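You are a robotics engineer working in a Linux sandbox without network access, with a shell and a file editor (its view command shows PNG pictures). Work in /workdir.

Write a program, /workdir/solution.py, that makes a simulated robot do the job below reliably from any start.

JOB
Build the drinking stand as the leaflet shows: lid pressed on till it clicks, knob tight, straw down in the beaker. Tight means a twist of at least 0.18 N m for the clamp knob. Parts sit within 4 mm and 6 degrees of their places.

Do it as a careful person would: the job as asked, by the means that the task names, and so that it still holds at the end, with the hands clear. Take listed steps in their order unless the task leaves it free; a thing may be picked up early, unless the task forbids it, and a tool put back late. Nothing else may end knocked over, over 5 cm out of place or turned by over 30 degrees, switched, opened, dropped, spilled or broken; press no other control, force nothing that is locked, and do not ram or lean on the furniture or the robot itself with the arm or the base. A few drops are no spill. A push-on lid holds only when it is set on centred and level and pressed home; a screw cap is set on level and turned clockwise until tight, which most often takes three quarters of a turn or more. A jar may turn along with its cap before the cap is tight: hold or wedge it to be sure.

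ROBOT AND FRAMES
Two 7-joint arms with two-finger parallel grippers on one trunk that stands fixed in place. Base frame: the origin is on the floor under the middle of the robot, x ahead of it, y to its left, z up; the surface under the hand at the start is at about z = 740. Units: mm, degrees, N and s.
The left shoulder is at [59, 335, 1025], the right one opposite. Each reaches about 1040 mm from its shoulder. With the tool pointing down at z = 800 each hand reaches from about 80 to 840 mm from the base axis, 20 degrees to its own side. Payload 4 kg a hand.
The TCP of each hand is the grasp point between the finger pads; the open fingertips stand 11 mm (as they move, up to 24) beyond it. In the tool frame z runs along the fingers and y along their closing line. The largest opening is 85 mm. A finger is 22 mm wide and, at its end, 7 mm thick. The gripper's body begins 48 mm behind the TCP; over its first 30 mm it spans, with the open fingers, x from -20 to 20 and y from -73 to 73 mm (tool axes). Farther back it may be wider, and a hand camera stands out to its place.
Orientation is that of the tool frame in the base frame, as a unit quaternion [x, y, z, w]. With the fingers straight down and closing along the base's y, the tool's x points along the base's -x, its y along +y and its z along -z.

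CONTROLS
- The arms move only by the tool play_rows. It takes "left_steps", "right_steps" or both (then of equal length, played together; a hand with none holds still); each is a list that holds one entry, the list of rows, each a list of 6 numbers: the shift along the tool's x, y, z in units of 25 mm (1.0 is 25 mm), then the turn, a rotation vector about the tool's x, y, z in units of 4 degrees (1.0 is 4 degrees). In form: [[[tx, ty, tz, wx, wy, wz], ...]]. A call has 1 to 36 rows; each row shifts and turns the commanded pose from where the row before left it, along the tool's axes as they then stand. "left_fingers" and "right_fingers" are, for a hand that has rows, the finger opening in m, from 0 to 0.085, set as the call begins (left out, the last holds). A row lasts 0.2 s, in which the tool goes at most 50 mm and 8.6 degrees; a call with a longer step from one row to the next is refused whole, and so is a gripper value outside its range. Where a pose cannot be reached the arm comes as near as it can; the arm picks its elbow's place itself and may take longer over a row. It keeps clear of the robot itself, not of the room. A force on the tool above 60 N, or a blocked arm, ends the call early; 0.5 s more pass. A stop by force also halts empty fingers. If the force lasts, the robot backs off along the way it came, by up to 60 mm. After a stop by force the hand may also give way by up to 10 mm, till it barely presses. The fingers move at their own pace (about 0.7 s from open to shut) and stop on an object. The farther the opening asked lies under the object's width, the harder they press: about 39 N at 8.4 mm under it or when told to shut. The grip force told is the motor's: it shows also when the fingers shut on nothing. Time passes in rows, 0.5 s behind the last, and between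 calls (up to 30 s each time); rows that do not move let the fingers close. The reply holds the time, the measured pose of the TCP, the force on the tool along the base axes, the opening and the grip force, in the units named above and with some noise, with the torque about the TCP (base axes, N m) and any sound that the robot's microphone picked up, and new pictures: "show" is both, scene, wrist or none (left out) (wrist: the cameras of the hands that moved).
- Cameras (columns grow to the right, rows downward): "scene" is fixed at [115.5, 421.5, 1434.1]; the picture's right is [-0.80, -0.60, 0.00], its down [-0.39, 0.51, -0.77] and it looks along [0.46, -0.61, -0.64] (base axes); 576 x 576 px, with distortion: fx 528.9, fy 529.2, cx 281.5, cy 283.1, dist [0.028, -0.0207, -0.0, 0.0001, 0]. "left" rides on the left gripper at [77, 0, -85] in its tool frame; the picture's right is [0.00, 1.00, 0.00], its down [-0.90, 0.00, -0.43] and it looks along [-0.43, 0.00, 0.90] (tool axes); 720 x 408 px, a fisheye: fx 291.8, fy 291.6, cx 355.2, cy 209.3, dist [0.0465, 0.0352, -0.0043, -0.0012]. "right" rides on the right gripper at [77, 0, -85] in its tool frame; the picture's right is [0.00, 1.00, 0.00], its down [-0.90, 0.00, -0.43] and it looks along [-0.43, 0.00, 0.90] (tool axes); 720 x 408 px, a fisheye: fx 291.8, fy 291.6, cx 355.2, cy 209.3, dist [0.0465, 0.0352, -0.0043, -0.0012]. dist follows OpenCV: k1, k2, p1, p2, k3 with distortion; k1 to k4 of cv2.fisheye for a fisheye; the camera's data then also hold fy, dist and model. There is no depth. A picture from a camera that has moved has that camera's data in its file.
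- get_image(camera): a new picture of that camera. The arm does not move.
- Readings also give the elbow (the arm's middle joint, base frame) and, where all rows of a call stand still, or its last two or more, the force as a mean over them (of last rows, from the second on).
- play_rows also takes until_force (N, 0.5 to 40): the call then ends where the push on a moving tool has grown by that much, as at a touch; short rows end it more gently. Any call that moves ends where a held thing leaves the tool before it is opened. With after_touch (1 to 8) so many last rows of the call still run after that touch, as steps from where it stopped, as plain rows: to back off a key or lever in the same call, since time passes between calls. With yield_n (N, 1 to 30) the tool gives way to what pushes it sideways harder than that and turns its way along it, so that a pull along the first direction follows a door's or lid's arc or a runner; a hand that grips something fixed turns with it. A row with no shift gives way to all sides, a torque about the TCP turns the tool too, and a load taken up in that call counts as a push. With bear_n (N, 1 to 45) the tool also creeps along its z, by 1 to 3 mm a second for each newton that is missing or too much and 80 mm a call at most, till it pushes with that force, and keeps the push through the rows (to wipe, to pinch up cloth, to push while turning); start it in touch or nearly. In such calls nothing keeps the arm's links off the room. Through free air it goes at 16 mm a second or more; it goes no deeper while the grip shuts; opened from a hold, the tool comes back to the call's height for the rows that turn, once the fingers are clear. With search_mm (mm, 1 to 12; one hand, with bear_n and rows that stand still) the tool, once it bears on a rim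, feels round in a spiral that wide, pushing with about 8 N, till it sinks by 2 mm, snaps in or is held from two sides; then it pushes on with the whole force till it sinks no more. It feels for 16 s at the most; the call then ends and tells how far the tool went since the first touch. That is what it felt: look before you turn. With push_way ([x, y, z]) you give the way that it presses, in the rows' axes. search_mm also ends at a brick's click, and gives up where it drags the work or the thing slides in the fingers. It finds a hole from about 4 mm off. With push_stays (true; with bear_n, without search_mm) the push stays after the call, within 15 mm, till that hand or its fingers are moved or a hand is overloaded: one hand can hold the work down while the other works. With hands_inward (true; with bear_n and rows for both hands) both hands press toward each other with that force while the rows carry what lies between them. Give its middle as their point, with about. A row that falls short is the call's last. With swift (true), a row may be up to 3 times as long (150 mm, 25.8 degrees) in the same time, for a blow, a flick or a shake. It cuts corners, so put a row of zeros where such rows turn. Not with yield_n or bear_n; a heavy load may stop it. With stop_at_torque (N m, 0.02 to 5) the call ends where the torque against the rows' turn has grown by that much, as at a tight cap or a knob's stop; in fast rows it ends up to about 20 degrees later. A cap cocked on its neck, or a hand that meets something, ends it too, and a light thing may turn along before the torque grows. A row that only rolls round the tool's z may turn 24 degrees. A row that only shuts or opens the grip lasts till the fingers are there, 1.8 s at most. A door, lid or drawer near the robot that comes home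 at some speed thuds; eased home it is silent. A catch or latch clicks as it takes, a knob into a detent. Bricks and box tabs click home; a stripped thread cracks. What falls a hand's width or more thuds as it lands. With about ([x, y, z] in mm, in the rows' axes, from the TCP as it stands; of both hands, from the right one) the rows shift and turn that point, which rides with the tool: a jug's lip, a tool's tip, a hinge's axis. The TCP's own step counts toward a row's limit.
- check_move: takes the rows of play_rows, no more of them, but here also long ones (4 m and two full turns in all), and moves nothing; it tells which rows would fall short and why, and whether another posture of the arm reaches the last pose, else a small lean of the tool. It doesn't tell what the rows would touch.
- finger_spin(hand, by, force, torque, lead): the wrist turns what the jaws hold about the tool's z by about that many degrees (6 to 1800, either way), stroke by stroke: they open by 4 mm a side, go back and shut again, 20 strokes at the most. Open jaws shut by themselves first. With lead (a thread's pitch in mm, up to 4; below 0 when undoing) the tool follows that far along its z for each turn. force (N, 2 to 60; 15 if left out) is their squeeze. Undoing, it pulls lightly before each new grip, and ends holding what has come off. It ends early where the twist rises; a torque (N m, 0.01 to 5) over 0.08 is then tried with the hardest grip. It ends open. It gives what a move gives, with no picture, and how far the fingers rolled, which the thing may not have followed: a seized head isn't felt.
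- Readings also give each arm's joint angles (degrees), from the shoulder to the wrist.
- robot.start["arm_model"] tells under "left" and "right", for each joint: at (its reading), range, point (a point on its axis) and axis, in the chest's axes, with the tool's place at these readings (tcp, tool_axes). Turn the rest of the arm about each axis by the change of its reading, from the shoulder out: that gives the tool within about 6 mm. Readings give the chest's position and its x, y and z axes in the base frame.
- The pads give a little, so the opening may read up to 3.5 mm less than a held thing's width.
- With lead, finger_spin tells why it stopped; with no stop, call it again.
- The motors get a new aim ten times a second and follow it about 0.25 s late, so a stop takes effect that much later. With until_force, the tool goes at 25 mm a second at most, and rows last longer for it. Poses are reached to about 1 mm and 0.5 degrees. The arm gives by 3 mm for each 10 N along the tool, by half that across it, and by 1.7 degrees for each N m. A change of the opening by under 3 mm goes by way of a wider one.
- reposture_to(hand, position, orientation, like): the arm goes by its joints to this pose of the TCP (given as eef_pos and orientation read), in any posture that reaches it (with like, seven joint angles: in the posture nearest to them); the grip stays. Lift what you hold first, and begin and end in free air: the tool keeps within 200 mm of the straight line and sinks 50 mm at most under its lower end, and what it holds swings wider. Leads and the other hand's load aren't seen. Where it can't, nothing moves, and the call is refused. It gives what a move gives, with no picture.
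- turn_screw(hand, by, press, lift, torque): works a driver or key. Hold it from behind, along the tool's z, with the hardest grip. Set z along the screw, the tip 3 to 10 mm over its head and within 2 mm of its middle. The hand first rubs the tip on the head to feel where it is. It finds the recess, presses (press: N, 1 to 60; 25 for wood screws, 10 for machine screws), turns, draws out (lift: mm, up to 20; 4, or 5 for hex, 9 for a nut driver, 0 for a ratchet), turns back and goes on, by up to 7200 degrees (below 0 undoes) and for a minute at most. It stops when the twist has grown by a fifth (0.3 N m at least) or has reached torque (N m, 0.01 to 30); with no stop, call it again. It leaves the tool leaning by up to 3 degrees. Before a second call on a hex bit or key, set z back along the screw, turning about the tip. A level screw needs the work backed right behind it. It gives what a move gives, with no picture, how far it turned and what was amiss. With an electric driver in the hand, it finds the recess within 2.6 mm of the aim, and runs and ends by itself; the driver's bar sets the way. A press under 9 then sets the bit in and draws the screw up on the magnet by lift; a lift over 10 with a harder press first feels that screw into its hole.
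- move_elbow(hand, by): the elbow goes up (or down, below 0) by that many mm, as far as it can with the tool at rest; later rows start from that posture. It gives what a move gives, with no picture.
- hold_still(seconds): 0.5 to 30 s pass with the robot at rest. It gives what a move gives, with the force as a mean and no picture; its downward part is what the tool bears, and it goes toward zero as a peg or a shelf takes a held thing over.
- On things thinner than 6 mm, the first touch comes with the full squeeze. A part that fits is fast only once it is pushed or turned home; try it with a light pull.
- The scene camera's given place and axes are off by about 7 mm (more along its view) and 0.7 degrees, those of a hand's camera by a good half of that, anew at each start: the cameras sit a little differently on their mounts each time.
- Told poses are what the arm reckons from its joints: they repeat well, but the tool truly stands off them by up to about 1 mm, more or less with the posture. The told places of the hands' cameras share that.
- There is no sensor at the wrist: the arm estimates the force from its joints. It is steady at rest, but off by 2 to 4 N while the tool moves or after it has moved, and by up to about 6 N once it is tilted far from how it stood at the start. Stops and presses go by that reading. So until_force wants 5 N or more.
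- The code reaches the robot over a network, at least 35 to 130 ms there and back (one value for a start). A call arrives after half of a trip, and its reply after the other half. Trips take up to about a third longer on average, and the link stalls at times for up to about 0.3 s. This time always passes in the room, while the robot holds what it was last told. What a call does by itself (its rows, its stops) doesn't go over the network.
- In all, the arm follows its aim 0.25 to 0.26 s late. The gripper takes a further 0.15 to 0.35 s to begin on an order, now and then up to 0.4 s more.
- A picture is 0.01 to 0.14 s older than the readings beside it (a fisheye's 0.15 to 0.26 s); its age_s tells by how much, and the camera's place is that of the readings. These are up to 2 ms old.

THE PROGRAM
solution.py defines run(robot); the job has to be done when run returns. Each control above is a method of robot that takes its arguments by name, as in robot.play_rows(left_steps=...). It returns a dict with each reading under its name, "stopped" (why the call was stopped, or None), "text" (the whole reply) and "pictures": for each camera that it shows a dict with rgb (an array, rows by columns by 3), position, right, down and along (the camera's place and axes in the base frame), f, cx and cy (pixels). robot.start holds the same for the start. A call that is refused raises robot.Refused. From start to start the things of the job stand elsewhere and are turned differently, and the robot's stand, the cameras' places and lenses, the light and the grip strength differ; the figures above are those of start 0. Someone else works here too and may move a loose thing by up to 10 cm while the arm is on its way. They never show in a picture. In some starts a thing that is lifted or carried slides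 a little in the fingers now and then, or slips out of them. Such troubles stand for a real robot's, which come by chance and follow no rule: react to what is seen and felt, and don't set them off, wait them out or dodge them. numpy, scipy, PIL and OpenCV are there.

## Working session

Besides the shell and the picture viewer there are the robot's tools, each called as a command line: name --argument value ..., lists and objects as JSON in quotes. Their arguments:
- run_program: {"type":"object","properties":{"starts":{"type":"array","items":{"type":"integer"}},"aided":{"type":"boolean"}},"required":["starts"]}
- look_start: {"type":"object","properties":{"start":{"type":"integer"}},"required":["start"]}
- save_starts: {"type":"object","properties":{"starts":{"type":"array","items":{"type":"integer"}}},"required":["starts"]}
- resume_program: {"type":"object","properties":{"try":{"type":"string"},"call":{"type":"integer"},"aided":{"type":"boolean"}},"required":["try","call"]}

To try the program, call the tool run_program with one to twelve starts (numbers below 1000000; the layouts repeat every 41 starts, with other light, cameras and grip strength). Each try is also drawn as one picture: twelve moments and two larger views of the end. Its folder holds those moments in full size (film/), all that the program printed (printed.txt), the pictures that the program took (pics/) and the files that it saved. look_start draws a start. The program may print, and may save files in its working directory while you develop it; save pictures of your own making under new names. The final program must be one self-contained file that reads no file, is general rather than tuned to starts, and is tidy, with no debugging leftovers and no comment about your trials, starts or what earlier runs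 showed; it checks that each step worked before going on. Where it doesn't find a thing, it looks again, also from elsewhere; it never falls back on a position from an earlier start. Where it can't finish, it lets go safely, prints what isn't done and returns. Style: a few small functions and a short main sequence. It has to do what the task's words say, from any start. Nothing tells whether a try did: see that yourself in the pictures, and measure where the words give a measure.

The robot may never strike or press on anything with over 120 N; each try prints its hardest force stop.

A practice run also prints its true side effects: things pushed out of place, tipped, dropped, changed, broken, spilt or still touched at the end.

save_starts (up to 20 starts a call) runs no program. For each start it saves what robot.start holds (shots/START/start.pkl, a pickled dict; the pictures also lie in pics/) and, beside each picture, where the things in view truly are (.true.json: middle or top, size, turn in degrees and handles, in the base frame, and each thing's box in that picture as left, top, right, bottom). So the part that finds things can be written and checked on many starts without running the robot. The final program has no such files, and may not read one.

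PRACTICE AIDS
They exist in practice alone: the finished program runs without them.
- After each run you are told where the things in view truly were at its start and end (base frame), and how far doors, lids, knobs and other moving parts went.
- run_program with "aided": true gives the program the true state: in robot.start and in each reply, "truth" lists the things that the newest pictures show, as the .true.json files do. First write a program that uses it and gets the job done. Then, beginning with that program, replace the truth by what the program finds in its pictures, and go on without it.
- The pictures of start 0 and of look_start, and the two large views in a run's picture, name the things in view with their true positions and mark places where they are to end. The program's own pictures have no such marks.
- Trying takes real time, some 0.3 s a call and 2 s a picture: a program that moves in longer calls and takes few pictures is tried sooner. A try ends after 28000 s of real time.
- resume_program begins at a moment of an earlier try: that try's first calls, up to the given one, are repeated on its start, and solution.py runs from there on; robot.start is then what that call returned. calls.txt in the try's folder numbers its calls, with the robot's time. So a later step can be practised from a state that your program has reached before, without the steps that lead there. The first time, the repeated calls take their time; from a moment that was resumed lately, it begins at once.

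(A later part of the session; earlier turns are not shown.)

```bash
cd /workdir && wc -l src/*.py && cat src/1_geo.py src/2_see.py
```

```text
  250 src/1_geo.py
  245 src/2_see.py
  198 src/3_move.py
  197 src/4_bench.py
   95 src/5_plan.py
  187 src/6_act.py
 1172 total
"""Builds the drinking stand with two arms and their hand cameras.

Each part is a small solid model. It is found by its colour, measured by fitting its edges to the pictures,
and moved with a grasp and a path that are checked against the other things. Units: mm, degrees, N.
"""
from collections import namedtuple
from functools import partial
from itertools import combinations, product

import cv2
import numpy as np
from numpy.linalg import inv, norm
from scipy.spatial.transform import Rotation

TABLE = 740.0
AREA = np.array([[230.0, -720.0], [860.0, 520.0]])
DOWN = np.diag([-1.0, 1.0, -1.0, 1.0])
random = np.random.default_rng(0)

# Ranges of log(red / green), log(yellow / blue) and log brightness, each relative to the table top.
# Steel mirrors the table or, as a glint, the ceiling.
COLOURS = {
    'teal': [(-3, -.3), (-1.3, -.17), (-2.5, .1)], 'green': [(-1.2, -.17), (-.1, .7), (-2.8, .1)],
    'orange': [(.25, 2), (.3, 3), (-2.5, .2)], 'blue': [(-3, -.3), (-3, -.6), (-2.5, -.4)],
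    'wood': [(.035, .24), (.09, .5), (-1.1, .3)], 'white': [(-.17, 0), (-.3, -.1), (-.4, 1)],
    'paper': [(-.13, 0), (-.24, -.08), (-.5, .4)], 'slate': [(-.22, 0), (-.45, -.14), (-2.5, -.35)],
    'black': [(-.2, .14), (-.4, .2), (-4, -.6)], 'steel': [(-.12, .13), (-.25, .25), (-.8, -.17)],
    'glint': [(-.2, .02), (-.45, -.1), (-.3, 1.2)]}


class Trouble(Exception):
    """A step did not go as planned."""


# ---------------------------------------------------------------- poses and shapes

def rigid(shift, rotation):
    pose = np.tile(np.eye(4), (*np.shape(shift)[:-1], 1, 1))
    pose[..., :3, :3], pose[..., :3, 3] = rotation.as_matrix().reshape(pose[..., :3, :3].shape), shift
    return pose


def frame(x=0, y=0, z=0, yaw=0, pitch=0, roll=0):
    """A pose as a 4x4 matrix, or a stack of them where the arguments are arrays."""
    v = np.stack(np.broadcast_arrays(x, y, z, yaw, pitch, roll), -1).astype(float)
    return rigid(v[..., :3], Rotation.from_euler('ZYX', v[..., 3:].reshape(-1, 3), degrees=True))


def nudged(pose, step):
    """The pose shifted by step[:3] and turned about its origin by step[3:], both in the outer axes."""
    step = np.asarray(step, float)
    turned = rigid(step[..., :3], Rotation.from_rotvec(step[..., 3:].reshape(-1, 3), degrees=True)) @ pose
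    turned[..., :3, 3] = pose[..., :3, 3] + step[..., :3]
    return turned


def gap(start, end):
    """The step that nudges one pose into another."""
    turn = Rotation.from_matrix(end[:3, :3] @ start[:3, :3].T).as_rotvec(degrees=True)
    return np.r_[end[:3, 3] - start[:3, 3], turn]


def mapped(pose, points):
    return points @ np.swapaxes(pose[..., :3, :3], -1, -2) + pose[..., None, :3, 3]


def heading(pose):
    return np.degrees(np.arctan2(pose[..., 1, 0], pose[..., 0, 0]))


# A box (half sizes a, b) or a cone (radii a, b) on the x axis; one without a colour is a hole.
Solid = namedtuple('Solid', 'round x a b low high colour')


def box(x, a, b, low, high, colour=None):
    return Solid(False, x, a, b, low, high, colour)


def cone(x, a, b, low, high, colour=None):
    return Solid(True, x, a, b, low, high, colour)


def outside(a, b):
    return np.hypot(np.maximum(a, 0), np.maximum(b, 0)) + np.minimum(np.maximum(a, b), 0)


def distance(solids, points):
    """Signed distance from points to a shape."""
    result = np.full(points.shape[:-1], np.inf)
    for s in solids:
        x, y, z = points[..., 0] - s.x, points[..., 1], points[..., 2]
        if s.round:
            side = np.hypot(x, y) - np.interp(z, [s.low, s.high], [s.a, s.b])
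        else:
            side = outside(abs(x) - s.a, abs(y) - s.b)
        ends = np.maximum(s.low - z, z - s.high)
        result = np.minimum(result, outside(side, ends)) if s.colour else np.maximum(result, -outside(side, ends - .6))
    return result


def line(start, end, most=40):
    """Points along a line, each followed by the line's direction."""
    start, run = np.array(start, float), np.subtract(end, start)
    count = int(np.clip(norm(run) / 2.5, 2, most))
    return np.c_[start + run * (np.arange(count)[:, None] + .5) / count, np.tile(run / norm(run), (count, 1))]


def rims(s):
    """The edges of a solid."""
    if s.round:
        t = np.linspace(0, 2 * np.pi, int(np.clip(2.5 * s.b, 12, 72)), endpoint=False)
        return [np.c_[s.x + r * np.cos(t), r * np.sin(t), 0 * t + z, -np.sin(t), np.cos(t), 0 * t]
                for r, z in ((s.a, s.low), (s.b, s.high))]
    corners = [(s.x - s.a, -s.b), (s.x + s.a, -s.b), (s.x + s.a, s.b), (s.x - s.a, s.b)]
    return [line((*corners[i], z0), (*corners[j], z1)) for i in range(4)
            for j, z0, z1 in ((i - 1, s.low, s.low), (i - 1, s.high, s.high), (i, s.low, s.high))]


def flanks(s, eye):
    """The two lines where a cone's side turns away from the eye."""
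    radius = s.a + (s.b - s.a) * (eye[2] - s.low) / (s.high - s.low)
    spread = np.arccos(np.clip(radius / np.hypot(eye[0] - s.x, eye[1]), -1, 1))
    return [line((s.x + s.a * np.cos(t), s.a * np.sin(t), s.low), (s.x + s.b * np.cos(t), s.b * np.sin(t), s.high))
            for t in np.arctan2(eye[1], eye[0] - s.x) + np.array([-spread, spread])]


class Thing:
    """A part or fixture: its shape, how it is gripped, where it belongs and where it is now.

    turns: how many ways it fits, turned about its z (0: round).
    rests: the pitches at which it can be on the table; the second is the halfway step from upside down.
    grips: (x, z, width, cost) of places to hold it. seat: its (x, z) on the base.
    entry: how far above the seat its way in begins. onto: what it is set on.
    """

    def __init__(self, name, solids, turns=1, rests=(0,), grips=(), seat=(0, 0), entry=0, onto=None):
        self.name, self.solids, self.turns, self.grips, self.entry, self.onto = name, solids, turns, grips, entry, onto
        self.seat = frame(seat[0], 0, seat[1])
        self.pose, self.carrier, self.doubted, self.origin, self.fell = None, None, True, None, None
        self.bulk = [s._replace(low=-140) if s.colour == 'paper' else s for s in solids]
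        edges = np.vstack([e for s in solids for e in rims(s)])
        self.creases = edges[abs(abs(self.filled(edges) - .5) - .28) < .19]
        low, high = edges[:, :3].min(0), edges[:, :3].max(0)
        self.middle, self.radius = (low + high) / 2, norm(high - low) / 2
        spread = 4 + self.radius / 30
        near = random.choice(self.creases[:, :3], 20000) + random.uniform(-1.3, 1.3, (20000, 3)) * np.minimum(spread, high - low)
        skins = [cloud[(abs(distance(solids, cloud) + 1.3) < .9) & (cloud[:, 2] > 3)][:200]
                 for cloud in (near, random.uniform(low, high, (20000, 3)))]
        self.skin = random.permutation(np.vstack(skins))
        self.halo = near[distance(solids, near) > 1.1 * spread][:200]
        self.rests = [frame(pitch=pitch) @ frame(*-self.middle) for pitch in rests]
        self.rests = [frame(z=-mapped(rest, edges[:, :3])[:, 2].min()) @ rest for rest in self.rests]

    def filled(self, edges):
        """The share of a small circle around each edge point that lies in the material."""
        u = np.cross(edges[:, 3:], [.3, .5, .81])
        u /= norm(u, axis=1)[:, None]
        t = np.arange(16)[:, None, None] * np.pi / 8 + .1
        circle = edges[:, :3] + .25 * (np.cos(t) * u + np.sin(t) * np.cross(edges[:, 3:], u))
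        return (distance(self.solids, circle) < 0).mean(0)

    def edges(self, eye):
        sides = np.vstack([np.zeros((0, 6))] + [e for s in self.solids if s.round and s.colour for e in flanks(s, eye)])
        return np.vstack([self.creases, sides[abs(self.filled(sides) - .4) < .3]])

    def colours(self, points):
        """The colour of the solid nearest to each point."""
        solids = [s for s in self.solids if s.colour]
        return np.array([list(COLOURS).index(s.colour) for s in solids])[np.argmin([distance([s], points) for s in solids], 0)]

    def level(self, pose):
        """Whether in this pose the thing is in one of its rests on the table."""
        tilts = np.arccos(np.clip([other[2, 2] for other in (pose, *self.rests)], -1, 1))
        return any(abs(tilt - tilts[0]) < .014 and abs(pose[2, 3] - TABLE - rest[2, 3]) < .5
                   for rest, tilt in zip(self.rests, tilts[1:]))

    def merit(self, fit):
        """A fit's score, with more for a rest on the table and, after a fall, less where no second view bears it out."""
        lone = self.fell is not None and fit.views < 2
        return fit.score + (.08 - .2 * lone if self.level(fit.pose) else -.4 * lone)

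    def lose(self, pose):
        """Notes that the thing has gone from this pose to somewhere unknown."""
        self.pose, self.carrier, self.doubted, self.fell = None, None, True, mapped(pose, self.middle)[0, :2]

    def turned_like(self, pose, like):
        """Of the poses in which the thing looks the same, the one nearest to another pose."""
        between = inv(pose) @ like
        turn = np.degrees(np.arctan2(between[1, 0] - between[0, 1], between[0, 0] + between[1, 1]))
        return pose @ frame(yaw=np.round(turn * self.turns / 360) * 360 / self.turns if self.turns else turn)

    def righted(self, pose):
        """The pose, turned over if it is upside down and the thing looks the same either way up."""
        flip = pose[2, 2] < 0 and self.name in ('ring', 'spacer', 'guide')
        return pose @ frame(z=2 * self.middle[2], roll=180) if flip else pose

    def apart(self, pose, other):
        """How far the thing's surface moves at most between two poses."""
        return norm(mapped(self.turned_like(pose, other), self.skin) - mapped(other, self.skin), axis=1).max()


def catalogue():
    """The fixtures, then the parts in the leaflet's order."""
    square_hole = box(0, 8.2, 8.2, 0, 16)
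    return {thing.name: thing for thing in [
        Thing('leaflet', [box(0, 148, 210, 3, 6, 'paper')], rests=[-63]),
        Thing('block', [box(0, 65, 35, 0, 29.7, 'wood')], 2),
        Thing('base', [box(50.2, 84.5, 59.5, 0, 9.5, 'slate'), box(0, 14, 14, 9.5, 38, 'slate'),
                       cone(78, 32.8, 32.8, 9.5, 12, 'wood'), box(0, 9, 9, 13, 38)]),
        Thing('post', [box(0, 7.9, 7.9, 0, 161.4, 'steel'), box(0, 14, 14, 25, 30.6, 'steel'),
                       cone(0, 2.8, 2.8, 161.4, 172.4, 'steel')],
              4, [92, 0], [(0, 126, 16, 0), (0, 138, 16, 2), (0, 100, 16, 1)], (0, 13), 25, 'base'),
        Thing('ring', [box(0, 14.1, 14.1, 0, 16, 'teal'), box(30, 16, 6, 0, 16, 'teal'),
                       cone(77.8, 34.1, 34.1, 0, 16, 'teal'), cone(77.8, 29.8, 29.8, 0, 16), square_hole],
              1, [0], [(22, 9, 12, 0), (26, 9, 12, 1), (29, 9, 12, 2), (33, 9, 12, 3)], (0, 44), 142, 'post'),
        Thing('spacer', [box(0, 12, 12, 0, 100, 'black'), box(0, 8.2, 8.2, 0, 100)],
              4, [0, 90], [(0, 81, 24, 0), (0, 70, 24, 1)], (0, 60), 126, 'post'),
        Thing('beaker', [cone(0, 24.8, 29.1, 0, 112, 'green'), cone(0, 22.8, 26.9, 4, 112)],
              0, [0, 88, 180], [(0, 92, 57, 0), (0, 25, 51, 25)], (78, 12), 48, 'base'),
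        Thing('lid', [cone(0, 26.5, 26.5, 0, 7.5, 'white'), cone(0, 32.1, 32.1, 7.5, 10, 'white'),
                      cone(0, 10.7, 10.7, 10, 24.5, 'white'), cone(0, 4.2, 4.2, 0, 22), cone(0, 4.2, 6.5, 22, 24.5)],
              0, [0, 65, 146, 180], [(0, 19.5, 22, 0), (0, 8.7, 64, 30)], (78, 117), 8, 'beaker'),
        Thing('guide', [box(0, 14.2, 14.2, 0, 16, 'orange'), box(42, 28, 6, 1, 15, 'orange'),
                        cone(78, 10.7, 10.7, 0, 16, 'orange'), cone(78, 4.2, 4.2, 0, 13.5),
                        cone(78, 4.2, 6.8, 13.5, 16), square_hole],
              1, [0], [(33, 9, 12, 0), (42, 9, 12, 1)], (0, 160), 26, 'post'),
        Thing('knob', [cone(0, 12, 12, 0, 12.5, 'black'), cone(0, 16.6, 16.6, 12.5, 24.5, 'black')],
              0, [0, 90, 180], [(0, 24, 34, 0), (0, 4, 24, 25), (0, 18.5, 34, 3)], (0, 182), 6, 'post'),
        Thing('straw', [cone(0, 3.5, 3.5, 0, 188.4, 'steel'), cone(0, 5.4, 5.4, 188.4, 211, 'blue'),
                        cone(0, 5.4, 4.2, 211, 223.5, 'blue'), cone(0, 2.7, 2.7, 220, 223.5)],
              0, [90], [(0, 208, 11, 0)], (78, 16), 160, 'guide')]}


def fingertips(opening):
    """How far the fingertips stand beyond the TCP."""
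    return np.sqrt(57.15 ** 2 - (opening / 2 - 5.2) ** 2) - 32.4


def hand_balls(opening, count=7):
    """The gripper, camera and wrist as balls (x, y, z, radius) in the tool frame."""
    y, z = opening / 2, fingertips(opening)
    rods = [((x, y + 4, z - 4, 4), (x, y + 4, z - 36, 4)) for x in (-7, 0, 7)]
    rods += [((x, y + 7.5, z - 30, 7), (x, 12.7, -62, 7)) for x in (-12, 0, 12)]
    rods += [((x, y + 25, z - 36, 9), (x, 60, -72, 10)) for x in (-8, 8)]
    rods += [((x, y + 16, z - 36, 9), (x, 36, -68, 12)) for x in (-9, 9)]
    rods += [((0, y + 12, z - 22, 9), (0, y + 22, z - 36, 9)), ((0, 0, -68, 20), (0, 45, -72, 20)),
             ((56, 0, -153, 22), (56, 30, -153, 22))]
    rods += [tuple(np.multiply(rod, [1, -1, 1, 1])) for rod in rods]
    rods += [((0, 0, -98, 38), (0, 0, -310, 50)), ((-40, 0, -102, 22), (80, 0, -100, 22))]
    return np.vstack([np.linspace(a, b, count) for a, b in rods])
# ---------------------------------------------------------------- seeing

class Picture:
    """One picture of a hand camera, with a map for each colour and a mask of what the hand leaves in view."""

    def __init__(self, shot, hand):
        self.shot, self.hand, self.tool, self.opening = shot, hand, hand.pose, hand.opening
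        rgb = shot['rgb'].astype(np.float32) + 4
        self.tones = cv2.GaussianBlur(16 * np.sqrt(rgb), (0, 0), .6)
        self.free = self.unmasked()
        logs = np.log(cv2.GaussianBlur(rgb, (0, 0), .8))
        if hand.table_colour is None:
            u, v, free = self.pixels(mapped(inv(self.pose), random.uniform([330, -550, TABLE], [700, 400, TABLE], (3000, 3))))
            hand.table_colour = np.median(logs[v[free], u[free]], 0)
        shades = (logs - hand.table_colour) @ np.float32([[1, .5, 1 / 3], [-1, .5, 1 / 3], [0, -1, 1 / 3]])
        shades = np.ascontiguousarray(np.moveaxis(shades, -1, 0))
        self.maps = np.array([np.min([np.clip(.5 + np.minimum(s - low, high - s) / soft, 0, 1) for s, (low, high), soft
                                      in zip(shades, ranges, (.05, .06, .15))], 0) for ranges in COLOURS.values()])
        self.maps[-2] = self.maps[-2:].max(0)

    @property
    def pose(self):
        return self.tool @ self.hand.camera @ self.hand.mount

    def project(self, points):
        """Pixel places of points in the camera's frame."""
        lens, across = self.shot, np.hypot(points[..., 0], points[..., 1]) + 1e-9
        angle = np.minimum(np.arctan2(across, points[..., 2]), 1.5)
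        scale = angle * np.polyval([*lens['dist'][::-1], 1], angle * angle) / across
        return points[..., :2] * scale[..., None] * [lens['f'], lens['fy']] + [lens['cx'], lens['cy']]

    def pixels(self, points):
        u, v = np.moveaxis(np.clip(self.project(points) + .5, 0, np.array(self.free.shape[::-1]) - 1).astype(int), -1, 0)
        return u, v, self.free[v, u]

    def unmasked(self):
        mask = np.zeros(self.tones.shape[:2], np.uint8)
        cv2.circle(mask, (mask.shape[1] // 2, mask.shape[0] // 2), mask.shape[1] // 2 - 12, 1, -1)
        mask[:3] = mask[-25:] = 0
        balls = hand_balls(self.opening, 16)
        balls = balls[balls[:, 2] > -76]
        centres = mapped(inv(self.pose) @ self.tool, balls[:, :3])
        for place, size in zip(self.project(centres), (balls[:, 3] + 1) / norm(centres, axis=1) * self.shot['f']):
            cv2.circle(mask, place.astype(int).tolist(), int(size) + 1, 0, -1)
        return mask > 0

    def nearest_edges(self, places, normals, window):
        """How far along its normal the best edge lies from each place, and how sharp that edge is."""
        steps = np.arange(-window - 1, window + 1.01, .25)
        grid = places[:, None] + steps[:, None] * normals[:, None]
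        profile = sum(cv2.remap(self.tones, (grid + side * normals[:, None, ::-1] * [1, -1]).astype(np.float32),
                                None, cv2.INTER_LINEAR) for side in (-1, 0, 1))
        slope = norm(profile[:, 6:] - profile[:, :-6], axis=-1) / 4.5
        before, here, after, steps = slope[:, :-2], slope[:, 1:-1], slope[:, 2:], steps[4:-4]
        worth = ((here >= after) & (here > before)) * np.minimum(here, 15) * np.exp(-(steps / window) ** 2)
        best = np.arange(len(places)), worth.argmax(1)
        shift = (before - after)[best] / np.minimum((before - 2 * here + after)[best], -1e-6) / 8
        return steps[best[1]] + np.clip(shift, -.2, .2), here[best] * (worth[best] > 0)


def hidden(points, eye, thing, first):
    """Which points have the thing between them and the eye, from a first distance on; all in the thing's frame."""
    length = norm(eye - points, axis=1)
    sights = (eye - points) / length[:, None]
    nearest = ((thing.middle - points) * sights).sum(1)
    half = np.sqrt(np.maximum(thing.radius ** 2 - ((thing.middle - points) ** 2).sum(1) + nearest ** 2, 0))
    start, end = np.maximum(nearest - half, first), np.minimum(nearest + half, length)
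    result = start < end
    steps = start[result, None] + (end - start)[result, None] * np.linspace(0, 1, 60) ** 1.3
    result[result] = (distance(thing.solids, points[result, None] + sights[result, None] * steps[..., None]) < 0).any(1)
    return result


def covered(points, picture, others):
    """Which points in the base frame other things hide from the camera."""
    result = np.zeros(len(points), bool)
    for other in others:
        result |= hidden(mapped(inv(other.pose), points), (inv(other.pose) @ picture.pose)[:3, 3], other, 1.5)
    return result


def showing(colours, points, pictures, others=()):
    """For each point: in how many pictures it has its colour, and in how many it is in view."""
    agree, seen = 0, 0
    for picture in pictures:
        u, v, free = picture.pixels(mapped(inv(picture.pose), points))
        if others:
            free = free & ~covered(points, picture, others)
        agree, seen = agree + picture.maps[colours, v, u] * free, seen + free
    return agree, seen


def evidence(thing, poses, pictures, count, others=()):
    """For each pose: how much the thing's colours show on it rather than around it."""
    points = np.vstack([thing.skin[:count], thing.halo[:count]])
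    agree, seen = showing(thing.colours(points), mapped(poses, points), pictures, others)
    on, around = [(agree / (seen + .5))[..., part].mean(-1) / ((seen / (seen + .5))[..., part].mean(-1) + .06)
                  for part in (slice(count), slice(count, None))]
    return on - .7 * around


def overlap(thing, poses, others):
    """For each pose: the share of the thing that would lie inside other things."""
    inside = np.zeros((*poses.shape[:-2], 30), bool)
    for other in others:
        inside |= distance(other.bulk, mapped(inv(other.pose) @ poses, thing.skin[:30])) < 0
    return inside.mean(-1)


def search(thing, pictures, others, anchor, local, span, count, shifts=None):
    """The few different poses with the best colour evidence, within a span of shifts and turns about an anchor."""
    def place(steps):
        return anchor @ nudged(np.eye(4), steps) @ local

    def worth(steps):
        return evidence(thing, place(steps), pictures, 70) - overlap(thing, place(steps), others)
    steps = random.uniform(-1, 1, (count, 6)) * span
    if shifts is not None:
        steps[:, :3] = random.choice(shifts, count)
    steps = steps[np.argsort(-evidence(thing, place(steps), pictures, 10))[:count // 15]]
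    steps = steps[np.argsort(-worth(steps))[:64]]
    stride = np.minimum(np.repeat([1, 80 / thing.radius], 3) * max(1, thing.radius / 60), np.divide(span, 15))
    for scale in (9, 7, 5, 3, 2, 1.5):
        tries = steps[:, None] + random.normal(size=(len(steps), 12, 6)) * stride * scale * (np.arange(12) > 0)[:, None]
        tries = np.clip(tries, np.multiply(span, -1.2), np.multiply(span, 1.2))
        score = worth(tries)
        best = np.argsort(-score.max(1))[:len(steps) * 3 // 4]
        steps = tries[best, score.argmax(1)[best]]
    poses = place(steps)
    marks = mapped(poses, thing.middle + np.diag([thing.turns == 1, 0, 1]) * thing.radius).reshape(len(poses), -1)
    return [pose for i, pose in enumerate(poses) if (norm(marks[:i] - marks[i], axis=1) > thing.radius / 4).all()][:3]


def search_space(thing, pictures, others, centre):
    """Poses of a thing that may lie in any way near a centre, with one of its grips on a spot of its colour."""
    span, grip = [200, 200, 110, 180, 180, 180], np.array([[thing.grips[-1][0], 0, thing.grips[-1][1]]])
    anchor = frame(*centre, TABLE + span[2])
    shifts = random.uniform(-1, 1, (400000, 3)) * span[:3]
    agree, seen = showing(thing.colours(grip), mapped(anchor, shifts), pictures)
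    shifts = shifts[np.argsort(-agree / (seen + 1))[:8000]]
    for other in others:
        shifts = shifts[distance(other.bulk, mapped(inv(other.pose) @ anchor, shifts)) > 5]
    return [thing.righted(pose) for most in (30, 200, 1500)
            for pose in search(thing, pictures, others, anchor, frame(*-grip[0]), span, 24000, shifts[:most])]


def outline(thing, pose, picture, others):
    """The thing's edge points that neither it, the hand nor other things hide."""
    eye = (inv(pose) @ picture.pose)[:3, 3]
    edges = thing.edges(eye)
    edges = edges[picture.pixels(mapped(inv(picture.pose) @ pose, edges[:, :3]))[2]]
    edges = edges[~hidden(edges[:, :3], eye, thing, .8)]
    return edges[~covered(mapped(pose, edges[:, :3]), picture, others)]


def misfits(edges, pose, pivot, picture, window):
    """Edge offsets in pixels, their weights, and how they change with a nudge of the thing and of the camera."""
    view = inv(picture.pose) @ pose
    points = mapped(view, edges[:, :3])
    places = picture.project(points)
    rates = np.stack([picture.project(points + axis / 100) - places for axis in np.eye(3)], -1) * 100
    tangents = np.einsum('nij,nj->ni', rates, edges[:, 3:] @ view[:3, :3].T)
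    normals = tangents[:, ::-1] * [1, -1] / (norm(tangents, axis=1)[:, None] + 1e-9)
    offsets, sharpness = picture.nearest_edges(places, normals, window)
    pull, axes = np.einsum('ni,nij->nj', normals, rates), inv(picture.pose) @ pivot
    moments = np.radians(np.cross(points - axes[:3, 3], pull))
    slopes = np.c_[pull @ axes[:3, :3], moments @ axes[:3, :3], -pull, -np.radians(np.cross(points, pull))]
    return offsets, np.clip((sharpness - 2.5) / 10, 0, 1), slopes


def align(sights, pose, anchor, sigma):
    """Moves edges onto those in the pictures; sigma tells how far they may shift and turn about the anchor frame.

    Returns the pose, the share of edge points that then fit, and how the result drifts with a nudge of the camera.
    """
    local, step, prior = inv(anchor) @ pose, np.zeros(6), np.diag(np.power(sigma, -2.0))
    for window in (6, 4, 3, 2, 2):
        pivot = anchor @ frame(*step[:3])
        offsets, weights, slopes = map(np.concatenate, zip(*[
            misfits(edges, pose, pivot, picture, window) for picture, edges in sights]))
        change = np.zeros(6)
        for _ in range(6):
            left = offsets - slopes[:, :6] @ change
            trusted = slopes[:, :6] * (weights / (1 + (4 * left / window) ** 2))[:, None]
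            normal = trusted.T @ slopes[:, :6] + prior
            change = np.linalg.solve(normal, trusted.T @ offsets - prior @ step)
        step += change
        pose = anchor @ nudged(np.eye(4), step) @ local
    support = (np.minimum(3 * weights, 1) * np.exp(-left ** 2)).sum() / (len(left) + 10)
    return pose, support, -np.linalg.solve(normal, trusted.T @ slopes[:, 6:])


Fit = namedtuple('Fit', 'pose score support seen views drift')


def refine(thing, pose, pictures, others, sigma, anchor=None):
    """Fits a thing to the pictures by its edges, and scores the fit by its edges and colours."""
    anchor = frame(*mapped(pose, thing.middle)[0]) if anchor is None else anchor
    sights = [(picture, outline(thing, pose, picture, others)) for picture in pictures]
    sights = [(picture, edges) for picture, edges in sights if len(edges) > 10]
    if not sights:
        return Fit(pose, 0, 0, 0, 0, None)
    pose, support, drift = align(sights, pose, anchor, sigma)
    score = support + evidence(thing, pose, pictures, 200, others)
    views = sum(showing(0, mapped(pose, thing.skin), [picture])[1].mean() > .6 for picture, _ in sights)
    return Fit(pose, score, support, sum(len(edges) for _, edges in sights), views, drift)


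def finger_error(picture):
    """How far the open fingertips show off their true place, and beside it how that drifts with a nudge of the camera."""
    edges = np.vstack([edge for y in (-42.5, 42.5) for edge in (
        line((7, y, 11.1), (-7, y, 11.1)), line((-10.6, y, 4), (-10.6, y, -16)),
        line((11, 1.04 * y, 7.7), (11, 1.13 * y, 7.7)), line((11, 1.12 * y, 7.7), (11, 1.05 * y, 7.7)))])
    starts = [picture.tool @ frame(*shift) for shift in product((-3, 0, 3), repeat=3)]
    fits = [align([(picture, edges)], start, start, [5, 5, 5, .01, .01, .2]) for start in starts]
    pose, _, drift = max(fits, key=lambda fit: fit[1])
    return np.c_[(inv(picture.tool) @ pose)[:3, 3], drift[:3]]


def mark_errors(thing, pictures, others):
    """How far apart a thing shows in each two pictures, and beside it how that drifts with a nudge of the camera."""
    anchor, rest = frame(*mapped(thing.pose, thing.middle)[0, :2], TABLE), [other for other in others if other is not thing]
    fits = [refine(thing, search(thing, [picture], [], anchor, thing.rests[0], [25, 25, 0, 0, 0, 180], 2000)[0],
                   [picture], rest, [10, 10, .01, .01, .01, 10]) for picture in pictures]
    places = [np.c_[mapped(fit.pose, thing.middle)[0, :2], fit.drift[:2]] for fit in fits if fit.score > 1 and fit.seen > 70]
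    return [(a - b) / np.sqrt(len(places)) for a, b in combinations(places, 2)]


def adjust_mount(hand, errors):
    """Nudges the camera so that the errors become small, and returns what is left of them."""
    prior, step = np.diag(np.array([3, 3, 5, .5, .5, .5]) ** -2.0), np.zeros(6)
    for scale in (30, 10, 5, 3, 2, 1.5, 1.5):
        trusted = errors[:, 1:].T / (1 + (errors @ np.r_[1, step] / scale) ** 2)
        step = -np.linalg.solve(trusted @ errors[:, 1:] + prior, trusted @ errors[:, 0] + prior @ gap(np.eye(4), hand.mount))
    hand.mount = hand.mount @ nudged(np.eye(4), step)
    return np.c_[errors @ np.r_[1, step], errors[:, 1:]]


def calibrate(hand, pictures, things, others):
    """Sets the camera on its mount so that each thing shows at one spot in all pictures and the fingers at theirs."""
    errors = [error for thing in things for error in mark_errors(thing, pictures, others)]
    if len(errors) < 3:
        raise Trouble(f'the {hand.side} camera sees too little')
    errors = adjust_mount(hand, np.vstack(errors))
    adjust_mount(hand, np.vstack([errors, 5 * np.median([finger_error(picture) for picture in pictures], 0)]))
```

```bash
cd /workdir && cat src/3_move.py src/4_bench.py
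```

```text
# ---------------------------------------------------------------- moving

ELBOW_OUT = [-88, 33, -106, 95, 32, 95, 101]


def clearance(poses, balls, things):
    """For each tool pose: the least gap between the balls and the things, up to 40 mm."""
    centres = mapped(poses, balls[:, :3])
    radii = np.broadcast_to(balls[:, 3], centres.shape[:-1])
    gaps = np.full(radii.shape, 40.0)
    for thing in things:
        local = mapped(inv(thing.pose), centres)
        near = norm(local - thing.middle, axis=-1) < thing.radius + radii + 40
        gaps[near] = np.minimum(gaps[near], distance(thing.bulk, local[near]) - radii[near])
    return gaps.min(-1)


def headroom(poses, balls):
    return (mapped(poses, balls[:, :3])[..., 2] - balls[:, 3]).min(-1) - TABLE


def tool_poses(places):
    """Tool poses from rows of x, y, z, yaw, pitch, roll; with no turn the fingers point down."""
    return frame(*np.moveaxis(np.asarray(places), -1, 0)) @ DOWN


def between(places, step, turn):
    """Places along the lines through the given ones, at most a step and a turn apart."""
    counts = [int(max(norm((b - a)[:3]) / step, norm((b - a)[3:]) / turn)) + 1 for a, b in zip(places, places[1:])]
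    return np.vstack([np.linspace(a, b, count + 1)[1:] for a, b, count in zip(places, places[1:], counts)])


class Hand:
    """One arm with its gripper and camera.

    camera: its told pose in the tool frame. mount: how it truly sits off that pose.
    held: the thing in the fingers, with its width there and its pose in the tool frame, now (hold) and at first.
    gape: the last opening asked for.
    way_out: where to go in a straight line first, while the fingers are among the things.
    """

    def __init__(self, robot, side):
        self.robot, self.side, self.sign = robot, side, 1 if side == 'left' else -1
        self.shoulder = np.add(robot.start['chest position'], [60, 333 * self.sign, 0])
        self.park = tool_poses([350, 470 * self.sign, 1100, 60 * self.sign, 0, 0])
        self.mount, self.table_colour = np.eye(4), None
        self.held, self.width, self.hold, self.first_hold, self.gape, self.way_out = None, None, None, None, 85, None
        self.read(robot.start)
        shot = robot.start['pictures'][side]
        axes = Rotation.from_matrix(np.transpose([shot['right'], shot['down'], shot['along']]))
        self.camera = inv(self.pose) @ rigid(shot['position'], axes)

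    def read(self, reply):
        self.pose = rigid(reply[f'{self.side}_eef_pos'], Rotation.from_quat(reply[f'{self.side}_orientation']))
        self.opening, self.force = reply[f'{self.side}_opening'], np.array(reply[f'{self.side}_wrist_force'])
        self.roll = reply[f'{self.side}_joint angles'][6] * self.sign
        self.text, self.stopped = reply.get('text', ''), reply.get('stopped')
        if self.held and self.opening < self.width - 6:
            lost, self.held = self.held, None
            lost.lose(self.pose @ self.hold)
            raise Trouble(f'the {lost.name} slipped out')

    def call(self, control, **arguments):
        try:
            return getattr(self.robot, control)(**arguments)
        except self.robot.Refused as refusal:
            raise Trouble(f'{control} was refused: {refusal}')

    def look(self):
        self.read(self.call('hold_still', seconds=.6))
        return Picture(self.call('get_image', camera=self.side)['pictures'][self.side], self)

    def posture(self, poses):
        """The wrist's place from the shoulder, the forearm's angle to that line, and the yaw in the middle of the range."""
        wrist = poses[..., :3, 3] - 309.5 * poses[..., :3, 2] - self.shoulder
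        length = np.clip(norm(wrist, axis=-1), 110, 735)
        forearm = np.degrees(np.arccos((length ** 2 - 78225) / (628.8 * length)))
        return wrist, forearm, np.degrees(np.arctan2(wrist[..., 1], wrist[..., 0])) + (180 - .55 * forearm) * self.sign

    def twist(self, poses):
        return (heading(poses @ DOWN) - self.posture(poses)[2] + 180) % 360 - 180

    def place_of(self, pose):
        lean = Rotation.from_matrix((pose @ DOWN)[:3, :3]).as_euler('ZYX', degrees=True)[1:]
        return np.r_[pose[:3, 3], self.posture(pose)[2] + self.twist(pose), lean]

    def reach(self, poses):
        """Roughly how many mm each pose lies within the arm's reach, on its own side of the other arm."""
        wrist, forearm, _ = self.posture(poses)
        length = norm(wrist, axis=-1)
        bend = np.degrees(np.arccos(np.clip((wrist * poses[..., :3, 2]).sum(-1) / length, -1, 1))) - .8 * forearm
        return np.min([724 - length, length - 280, 4 * (108 - bend), 3 * (160 - abs(self.twist(poses))),
                       wrist[..., 0] - 110, poses[..., 1, 3] * self.sign + 300], 0)

    def rows(self, poses):
        return [(gap(np.eye(4), inv(a) @ b) / [25, 25, 25, 4, 4, 4]).tolist() for a, b in zip([self.pose, *poses], poses)]

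    def can_pass(self, places):
        rows = self.rows(tool_poses(between([self.place_of(self.pose), *places], 200, 40)))
        try:
            return 'fall short' not in self.call('check_move', **{f'{self.side}_steps': [rows]})['text']
        except Trouble:
            return True

    def play(self, poses, opening=None, **options):
        """Goes through the poses; with until_force it returns whether it touched."""
        rows = self.rows(poses)
        if opening is not None:
            options[f'{self.side}_fingers'], self.gape = opening / 1000, opening or self.gape
        for first in range(0, len(rows), 36):
            self.read(self.call('play_rows', **{f'{self.side}_steps': [rows[first:first + 36]]}, **options))
            if 'out of reach' in self.text or self.stopped and 'until_force' not in options:
                raise Trouble(f'the {self.side} arm stopped short')
            if self.stopped:
                return True
        return False

    def shift(self, pose, step=12, **options):
        """A straight move."""
        steps = between([np.zeros(6), gap(self.pose, pose)], step, 4)
        return self.play(nudged(self.pose, steps), **options)

    def grip(self, opening):
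        self.play([self.pose] * 4, opening)

    def spin(self, by, torque):
        """Screws with the fingers, rolls them back to where they began, and returns whether that torque was reached."""
        roll = self.roll
        self.read(self.call('finger_spin', hand=self.side, by=by, force=15, torque=torque, lead=1.0))
        reached, back = 'torque' in (self.stopped or ''), roll - self.roll
        self.play(self.pose @ frame(yaw=np.linspace(0, back, int(abs(back) / 8) + 2)[1:]))
        return reached

    def withdraw(self):
        """Takes the way out, with the fingers open unless they hold a thing."""
        way_out, self.way_out = self.way_out, None
        if way_out is not None:
            if not self.held:
                self.grip(max(self.gape, self.opening))
            self.shift(way_out)

    def balls(self, opening):
        balls = hand_balls(opening)
        if self.held:
            points = mapped(self.hold, np.vstack([self.held.skin[:80], self.held.creases[::8, :3]]))
            balls = np.vstack([balls, np.c_[points, np.full(len(points), 2)]])
        return balls

    def routes(self, goal):
        """Ways to the goal, each as a few places, the short ones first."""
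        ends = np.array([self.place_of(self.pose), self.place_of(goal)])
        ends = np.array([ends[0], ends.mean(0), ends[1]])
        inward = (self.shoulder - ends[:, :3]) * [1, 1, 0] / 600
        ways = [ends[1:]]
        for wild in np.linspace(0, 1, 150):
            rise = np.maximum(random.uniform(760, 1150) - ends[:, 2], random.uniform(0, 60, 3))[:, None]
            vias = ends + random.normal(size=(3, 6)) * [[25], [70], [25]] * [1, 1, .3, .3, .2, 0] * wild
            vias[:, :3] += rise * ([0, 0, 1] + inward * wild * random.uniform(0, .8))
            ways.append([*vias, ends[2]])
        return sorted(([ends[0], *way] for way in ways), key=lambda way: len(between(way, 15, 3.5)))

    def travel(self, goal, things, opening=None):
        """Goes to the goal by a short way that keeps clear of the things, and a low one when it carries something."""
        balls, options = self.balls(max(self.opening, opening or 0)), []
        for way in self.routes(goal):
            poses = tool_poses(np.vstack([way[0], between(way, 15, 3.5)]))
            if options and len(poses) > min(cost for cost, _ in options):
                break
            ramp = np.minimum(np.arange(len(poses)), np.arange(len(poses))[::-1])
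            reach = self.reach(poses)
            if reach.min() < min(0, reach[0] - 5, reach[-1] - 5):
                continue
            heights = headroom(poses, balls)
            gaps = np.minimum(clearance(poses, balls, things), heights)
            if (gaps > np.minimum(12, min(gaps[0], gaps[-1]) - 3 + 2 * ramp)).all():
                lofty = (heights - heights.min()).sum() / 100 if self.held else 0
                options.append((len(poses) + np.maximum(35 - gaps, 0).sum() / 6 + lofty, way))
        for _, way in sorted(options, key=lambda option: option[0])[:4]:
            if self.can_pass(way[1:]):
                return self.play(tool_poses(between(way, 30, 7)), opening)
        raise Trouble(f'no free way for the {self.side} arm')

    def go_home(self, things):
        """Rises into free air and goes from there to the parking place, in the posture with the elbow out."""
        if norm(gap(self.pose, self.park)) < 10:
            return
        if self.pose[2, 3] < 1050:
            place = self.place_of(self.pose)
            high = np.r_[.75 * place[:2] + .25 * self.park[:2, 3], 1080, place[3], .7 * place[4:]]
            try:
                self.travel(tool_poses(high), things)
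            except Trouble:
                self.shift(frame(z=1060 - self.pose[2, 3]) @ self.pose)
        try:
            self.read(self.call('reposture_to', hand=self.side, position=self.park[:3, 3].tolist(), like=ELBOW_OUT,
                                orientation=Rotation.from_matrix(self.park[:3, :3]).as_quat().tolist()))
        except Trouble:
            self.travel(self.park, things)
# ---------------------------------------------------------------- knowing where things are

FOUND = .85
FLAT, TIPPED = [6, 6, .01, .01, .01, 6], [6, 6, 3, 5, 5, 6]
HOLES = {'post': frame(-30, 0, 5), 'straw': frame(35, 0, 4)}
HIGH_VIEWS = [(480, 360, 1070, 15), (470, 130, 1070, 95), (620, 280, 1060, 185)]


class Bench:
    """The hands and what is known of the things."""

    def __init__(self, robot):
        self.hands, self.things = [Hand(robot, 'left'), Hand(robot, 'right')], catalogue()
        self.base, self.block = self.things['base'], self.things['block']
        self.blue_tip = Thing('blue tip', self.things['straw'].solids[1:])

    def others(self, *skip):
        return [thing for thing in self.things.values() if thing.pose is not None and thing not in skip]

    def park(self, busy=None):
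        for hand in self.hands:
            if hand is not busy:
                hand.go_home(self.others())

    def travel(self, hand, goal, opening=None):
        self.park(hand)
        hand.travel(goal, self.others(hand.held), opening)

    def note(self, thing, pose):
        """Notes a thing's new pose, and with it those of the things on it."""
        if thing.pose is not None:
            pose = thing.turned_like(pose, thing.pose)
        for rider in self.others():
            if rider.carrier is thing:
                rider.pose = pose @ inv(thing.pose) @ rider.pose
        thing.pose = pose

    def resting(self, thing, pose, pictures):
        """The fit of a thing that rests on the table, about where the pose says."""
        return refine(thing, pose, pictures, self.others(thing), FLAT if thing.level(pose) or len(pictures) < 2 else TIPPED)

    def best(self, thing, poses, pictures):
        """The best fit from several rough poses, each tried at a few turns where the thing is square."""
        turns = frame(yaw=[0, 30, 60] if thing.turns == 4 else [0])
        fit = max((self.resting(thing, start, pictures) for pose in poses for start in pose @ turns), key=thing.merit)
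        return max(fit, self.resting(thing, fit.pose, pictures), key=thing.merit)

    def near(self, thing, pictures, centre, span, rests):
        """The best fit of the thing in one of its rests, within a span of shifts and turns about a centre."""
        others = [other for other in self.others(thing) if other.carrier is not thing]
        count = int(np.clip(150 * span[0], 2000, 24000))
        return self.best(thing, [pose for rest in rests for pose in search(thing, pictures, others, centre, rest, span, count)], pictures)

    def anywhere(self, thing, pictures, rests):
        """The best fit all over the table and, for a thing that fell, on and against other things as well."""
        if thing.name == 'leaflet':
            return self.near(thing, pictures, frame(850, 0, TABLE), [200, 400, 0, 0, 0, 30], rests)
        fits = [self.near(thing, pictures, frame(*AREA.mean(0), TABLE), [*(AREA[1] - AREA[0]) / 2, 0, 0, 0, 180], rests)]
        if thing.fell is not None:
            fits += [self.near(thing, pictures, frame(*thing.fell, TABLE + 6), [160, 160, 8, 18, 18, 180], rests),
                     self.best(thing, search_space(thing, pictures, self.others(thing), thing.fell), pictures)]
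        return max(fits, key=thing.merit)

    def standing(self, thing, pose, pictures):
        """The fit of a thing that stands in or on another, about where the pose says."""
        others = self.others(thing)
        if thing.name == 'straw':
            leaning = search(self.blue_tip, pictures, [], pose, np.eye(4), [0, 0, 0, 4, 4, 0], 1500)[0]
            starts = [leaning @ frame(pitch=a, roll=b) for a, b in product((-.6, 0, .6), repeat=2)]
            return max((refine(thing, start, pictures, others, [.1, .1, .01, 1, 1, 1], frame(*pose[:3, 3])) for start in starts),
                       key=lambda fit: fit.score)
        droop = 2 if thing.turns == 1 else .01
        fit = refine(thing, pose, pictures, others, [.4, .4, .01, .01, droop, 1], pose)
        return fit._replace(pose=frame(*fit.pose[:2, 3], pose[2, 3], heading(fit.pose)))

    def find(self, thing, pictures):
        """Looks for a thing on the stand, in the block, where it last was and all over the table."""
        seat = self.things['beaker'] if thing.name == 'lid' else self.base
        homes = [(seat, self.base.pose @ thing.seat)] if thing.onto and self.may_follow(thing) else []
        if thing.name in HOLES:
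            homes += [(self.block, self.block.pose @ frame(yaw=turn) @ HOLES[thing.name]) for turn in (0, 180)]
        options = [(carrier, self.standing(thing, pose, pictures)) for carrier, pose in homes]
        if thing.pose is not None and thing.carrier is None:
            options.append((None, self.resting(thing, thing.pose, pictures)))
        if thing.fell is not None or not any(fit.score > FOUND + .2 * (carrier is None) for carrier, fit in options):
            options.append((None, self.anywhere(thing, pictures, thing.rests)))
        carrier, fit = max(options, key=lambda option: thing.merit(option[1]) + .2 * (option[0] is not None))
        thing.doubted = thing.merit(fit) < FOUND + .1 * (carrier is None)
        if not thing.doubted:
            thing.carrier = carrier
            self.note(thing, fit.pose)

    def may_follow(self, thing):
        """Whether all the parts before this one are on the stand."""
        parts = [part for part in self.things.values() if part.onto]
        return all(part.carrier is self.base for part in parts[:parts.index(thing)])

    def tour(self, hand, variety):
        """Pictures from high over the hand's side of the table."""
        pictures = []
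        for x, y, z, yaw in HIGH_VIEWS + variety * random.uniform([-40, -60, -10, -5], [60, 120, 0, 25], (3, 4)):
            pose = tool_poses([x, y * hand.sign, z, yaw * hand.sign, 0, 0])
            if hand.reach(pose) > 0:
                self.travel(hand, pose, 85)
                pictures.append(hand.look())
        return pictures

    def low_views(self, hand, thing):
        """Pictures of a thing from near by, from three sides."""
        pictures, balls = [], hand_balls(85)
        for yaw in (190, 105, 20):
            poses = frame(*mapped(thing.pose, thing.middle)[0, :2], np.arange(830, 1080, 30), yaw * hand.sign) @ DOWN
            poses = poses[(clearance(poses, balls, self.others()) > 35) & (hand.reach(poses) > 0)]
            if len(poses):
                self.travel(hand, poses[0], 85)
                pictures.append(hand.look())
        return pictures

    def first_survey(self, attempt):
        """Finds the things and, with their help, how the cameras sit."""
        tours = {hand: self.tour(hand, attempt > 0) for hand in self.hands}
        marks = [self.things[name] for name in ('block', 'base', 'ring', 'beaker', 'lid', 'guide')]
        for mark in marks:
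            mark.pose = self.anywhere(mark, sum(tours.values(), []), mark.rests[:1]).pose
        for hand in self.hands:
            calibrate(hand, tours[hand], marks, marks)
        self.find_all(sum(tours.values(), []))
        self.survey(*self.things.values())
        for hand in self.hands[::-1]:
            known = [mark for mark in marks if not mark.doubted]
            nearest = min(marks[1:], key=lambda mark: norm(mark.pose[:2, 3] - [450, 200 * hand.sign]))
            calibrate(hand, tours[hand] + self.low_views(hand, nearest), known, self.others())
        return True

    def find_all(self, pictures):
        for thing in self.things.values():
            if thing.carrier is not self.base:
                self.find(thing, pictures)

    def survey(self, *needed):
        """Looks over the table, each time from other places, until the needed things are found; at a fallen one from near by too."""
        for _ in range(2):
            if any(thing.doubted for thing in needed):
                pictures = [picture for hand in self.hands for picture in self.tour(hand, True)]
                self.find_all(pictures)
                for thing in self.others():
                    if thing.fell is not None:
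                        thing.fell = mapped(thing.pose, thing.middle)[0, :2]
                        self.find(thing, pictures + self.low_views(self.hands[int(thing.fell[1] < 0)], thing))
                self.park()
        return not any(thing.doubted for thing in needed)

    def track(self, thing, picture, wanted):
        """Measures a loose thing anew, looking around where it is not at its place."""
        fit = self.resting(thing, thing.pose, [picture])
        if not wanted and (fit.seen < 100 or fit.score > FOUND):
            return
        centre = frame(*mapped(thing.pose, thing.middle)[0, :2], TABLE)
        for span, margin in (([15, 15, 0, 0, 0, 15], .06), ([130, 130, 0, 0, 0, 180], .3)):
            if fit.score < FOUND + .4 - margin:
                other = self.near(thing, [picture], centre, span, [inv(centre) @ thing.pose])
                fit = other if other.score > max(fit.score, FOUND) + margin else fit
        sure = fit.score > FOUND or wanted and fit.support > .55
        if sure:
            self.note(thing, fit.pose)
        thing.doubted = not sure and (wanted or thing.doubted)

    def inspect(self, hand, picture):
        """Measures how the held thing sits in the fingers: as it was gripped, or slid, which is mostly downward."""
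        thing, pose, gripped = hand.held, hand.pose @ hand.hold, hand.pose @ hand.first_hold
        pads = hand.pose @ frame(z=fingertips(hand.opening) - 8)

        def worth(fit):
            slide = gap(pads, fit.pose @ inv(gripped) @ pads)
            return fit.score - norm(slide * [1, 1, 1 if slide[2] > 0 else .2, .5, .5, .5]) / 60
        kept = [refine(thing, start, [picture], [], [1, 2, .02, .3, .03, 1.5], frame(*pads[:3, 3], heading(pads)))
                for start in (gripped, pose)]
        starts = [pose, *frame(z=-np.arange(0, thing.radius * .6, 4)) @ gripped,
                  *search(thing, [picture], [], pads, inv(pads) @ pose, [12, 0, 16, 0, 22, 0], 4000)]
        slid = [refine(thing, start, [picture], [], [3, .5, 3, .3, 4, .5], pads) for start in starts]
        thing.pose = max([fit._replace(score=fit.score + .07) for fit in kept] + slid, key=worth).pose
        hand.hold = inv(hand.pose) @ thing.pose

    def observe(self, hand, *wanted):
        """Takes a picture and brings up to date the held thing, the wanted ones and any that were moved."""
        picture = hand.look()
        if hand.held:
            self.inspect(hand, picture)
        for thing in self.others(hand.held, self.things['leaflet']):
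            if thing.carrier is None:
                self.track(thing, picture, thing in wanted)
            elif thing in wanted:
                fit = self.standing(thing, thing.pose, [picture])
                if fit.support > .35:
                    self.note(thing, fit.pose)
                thing.doubted = fit.support <= .35 and thing.carrier is self.block
        return picture
```

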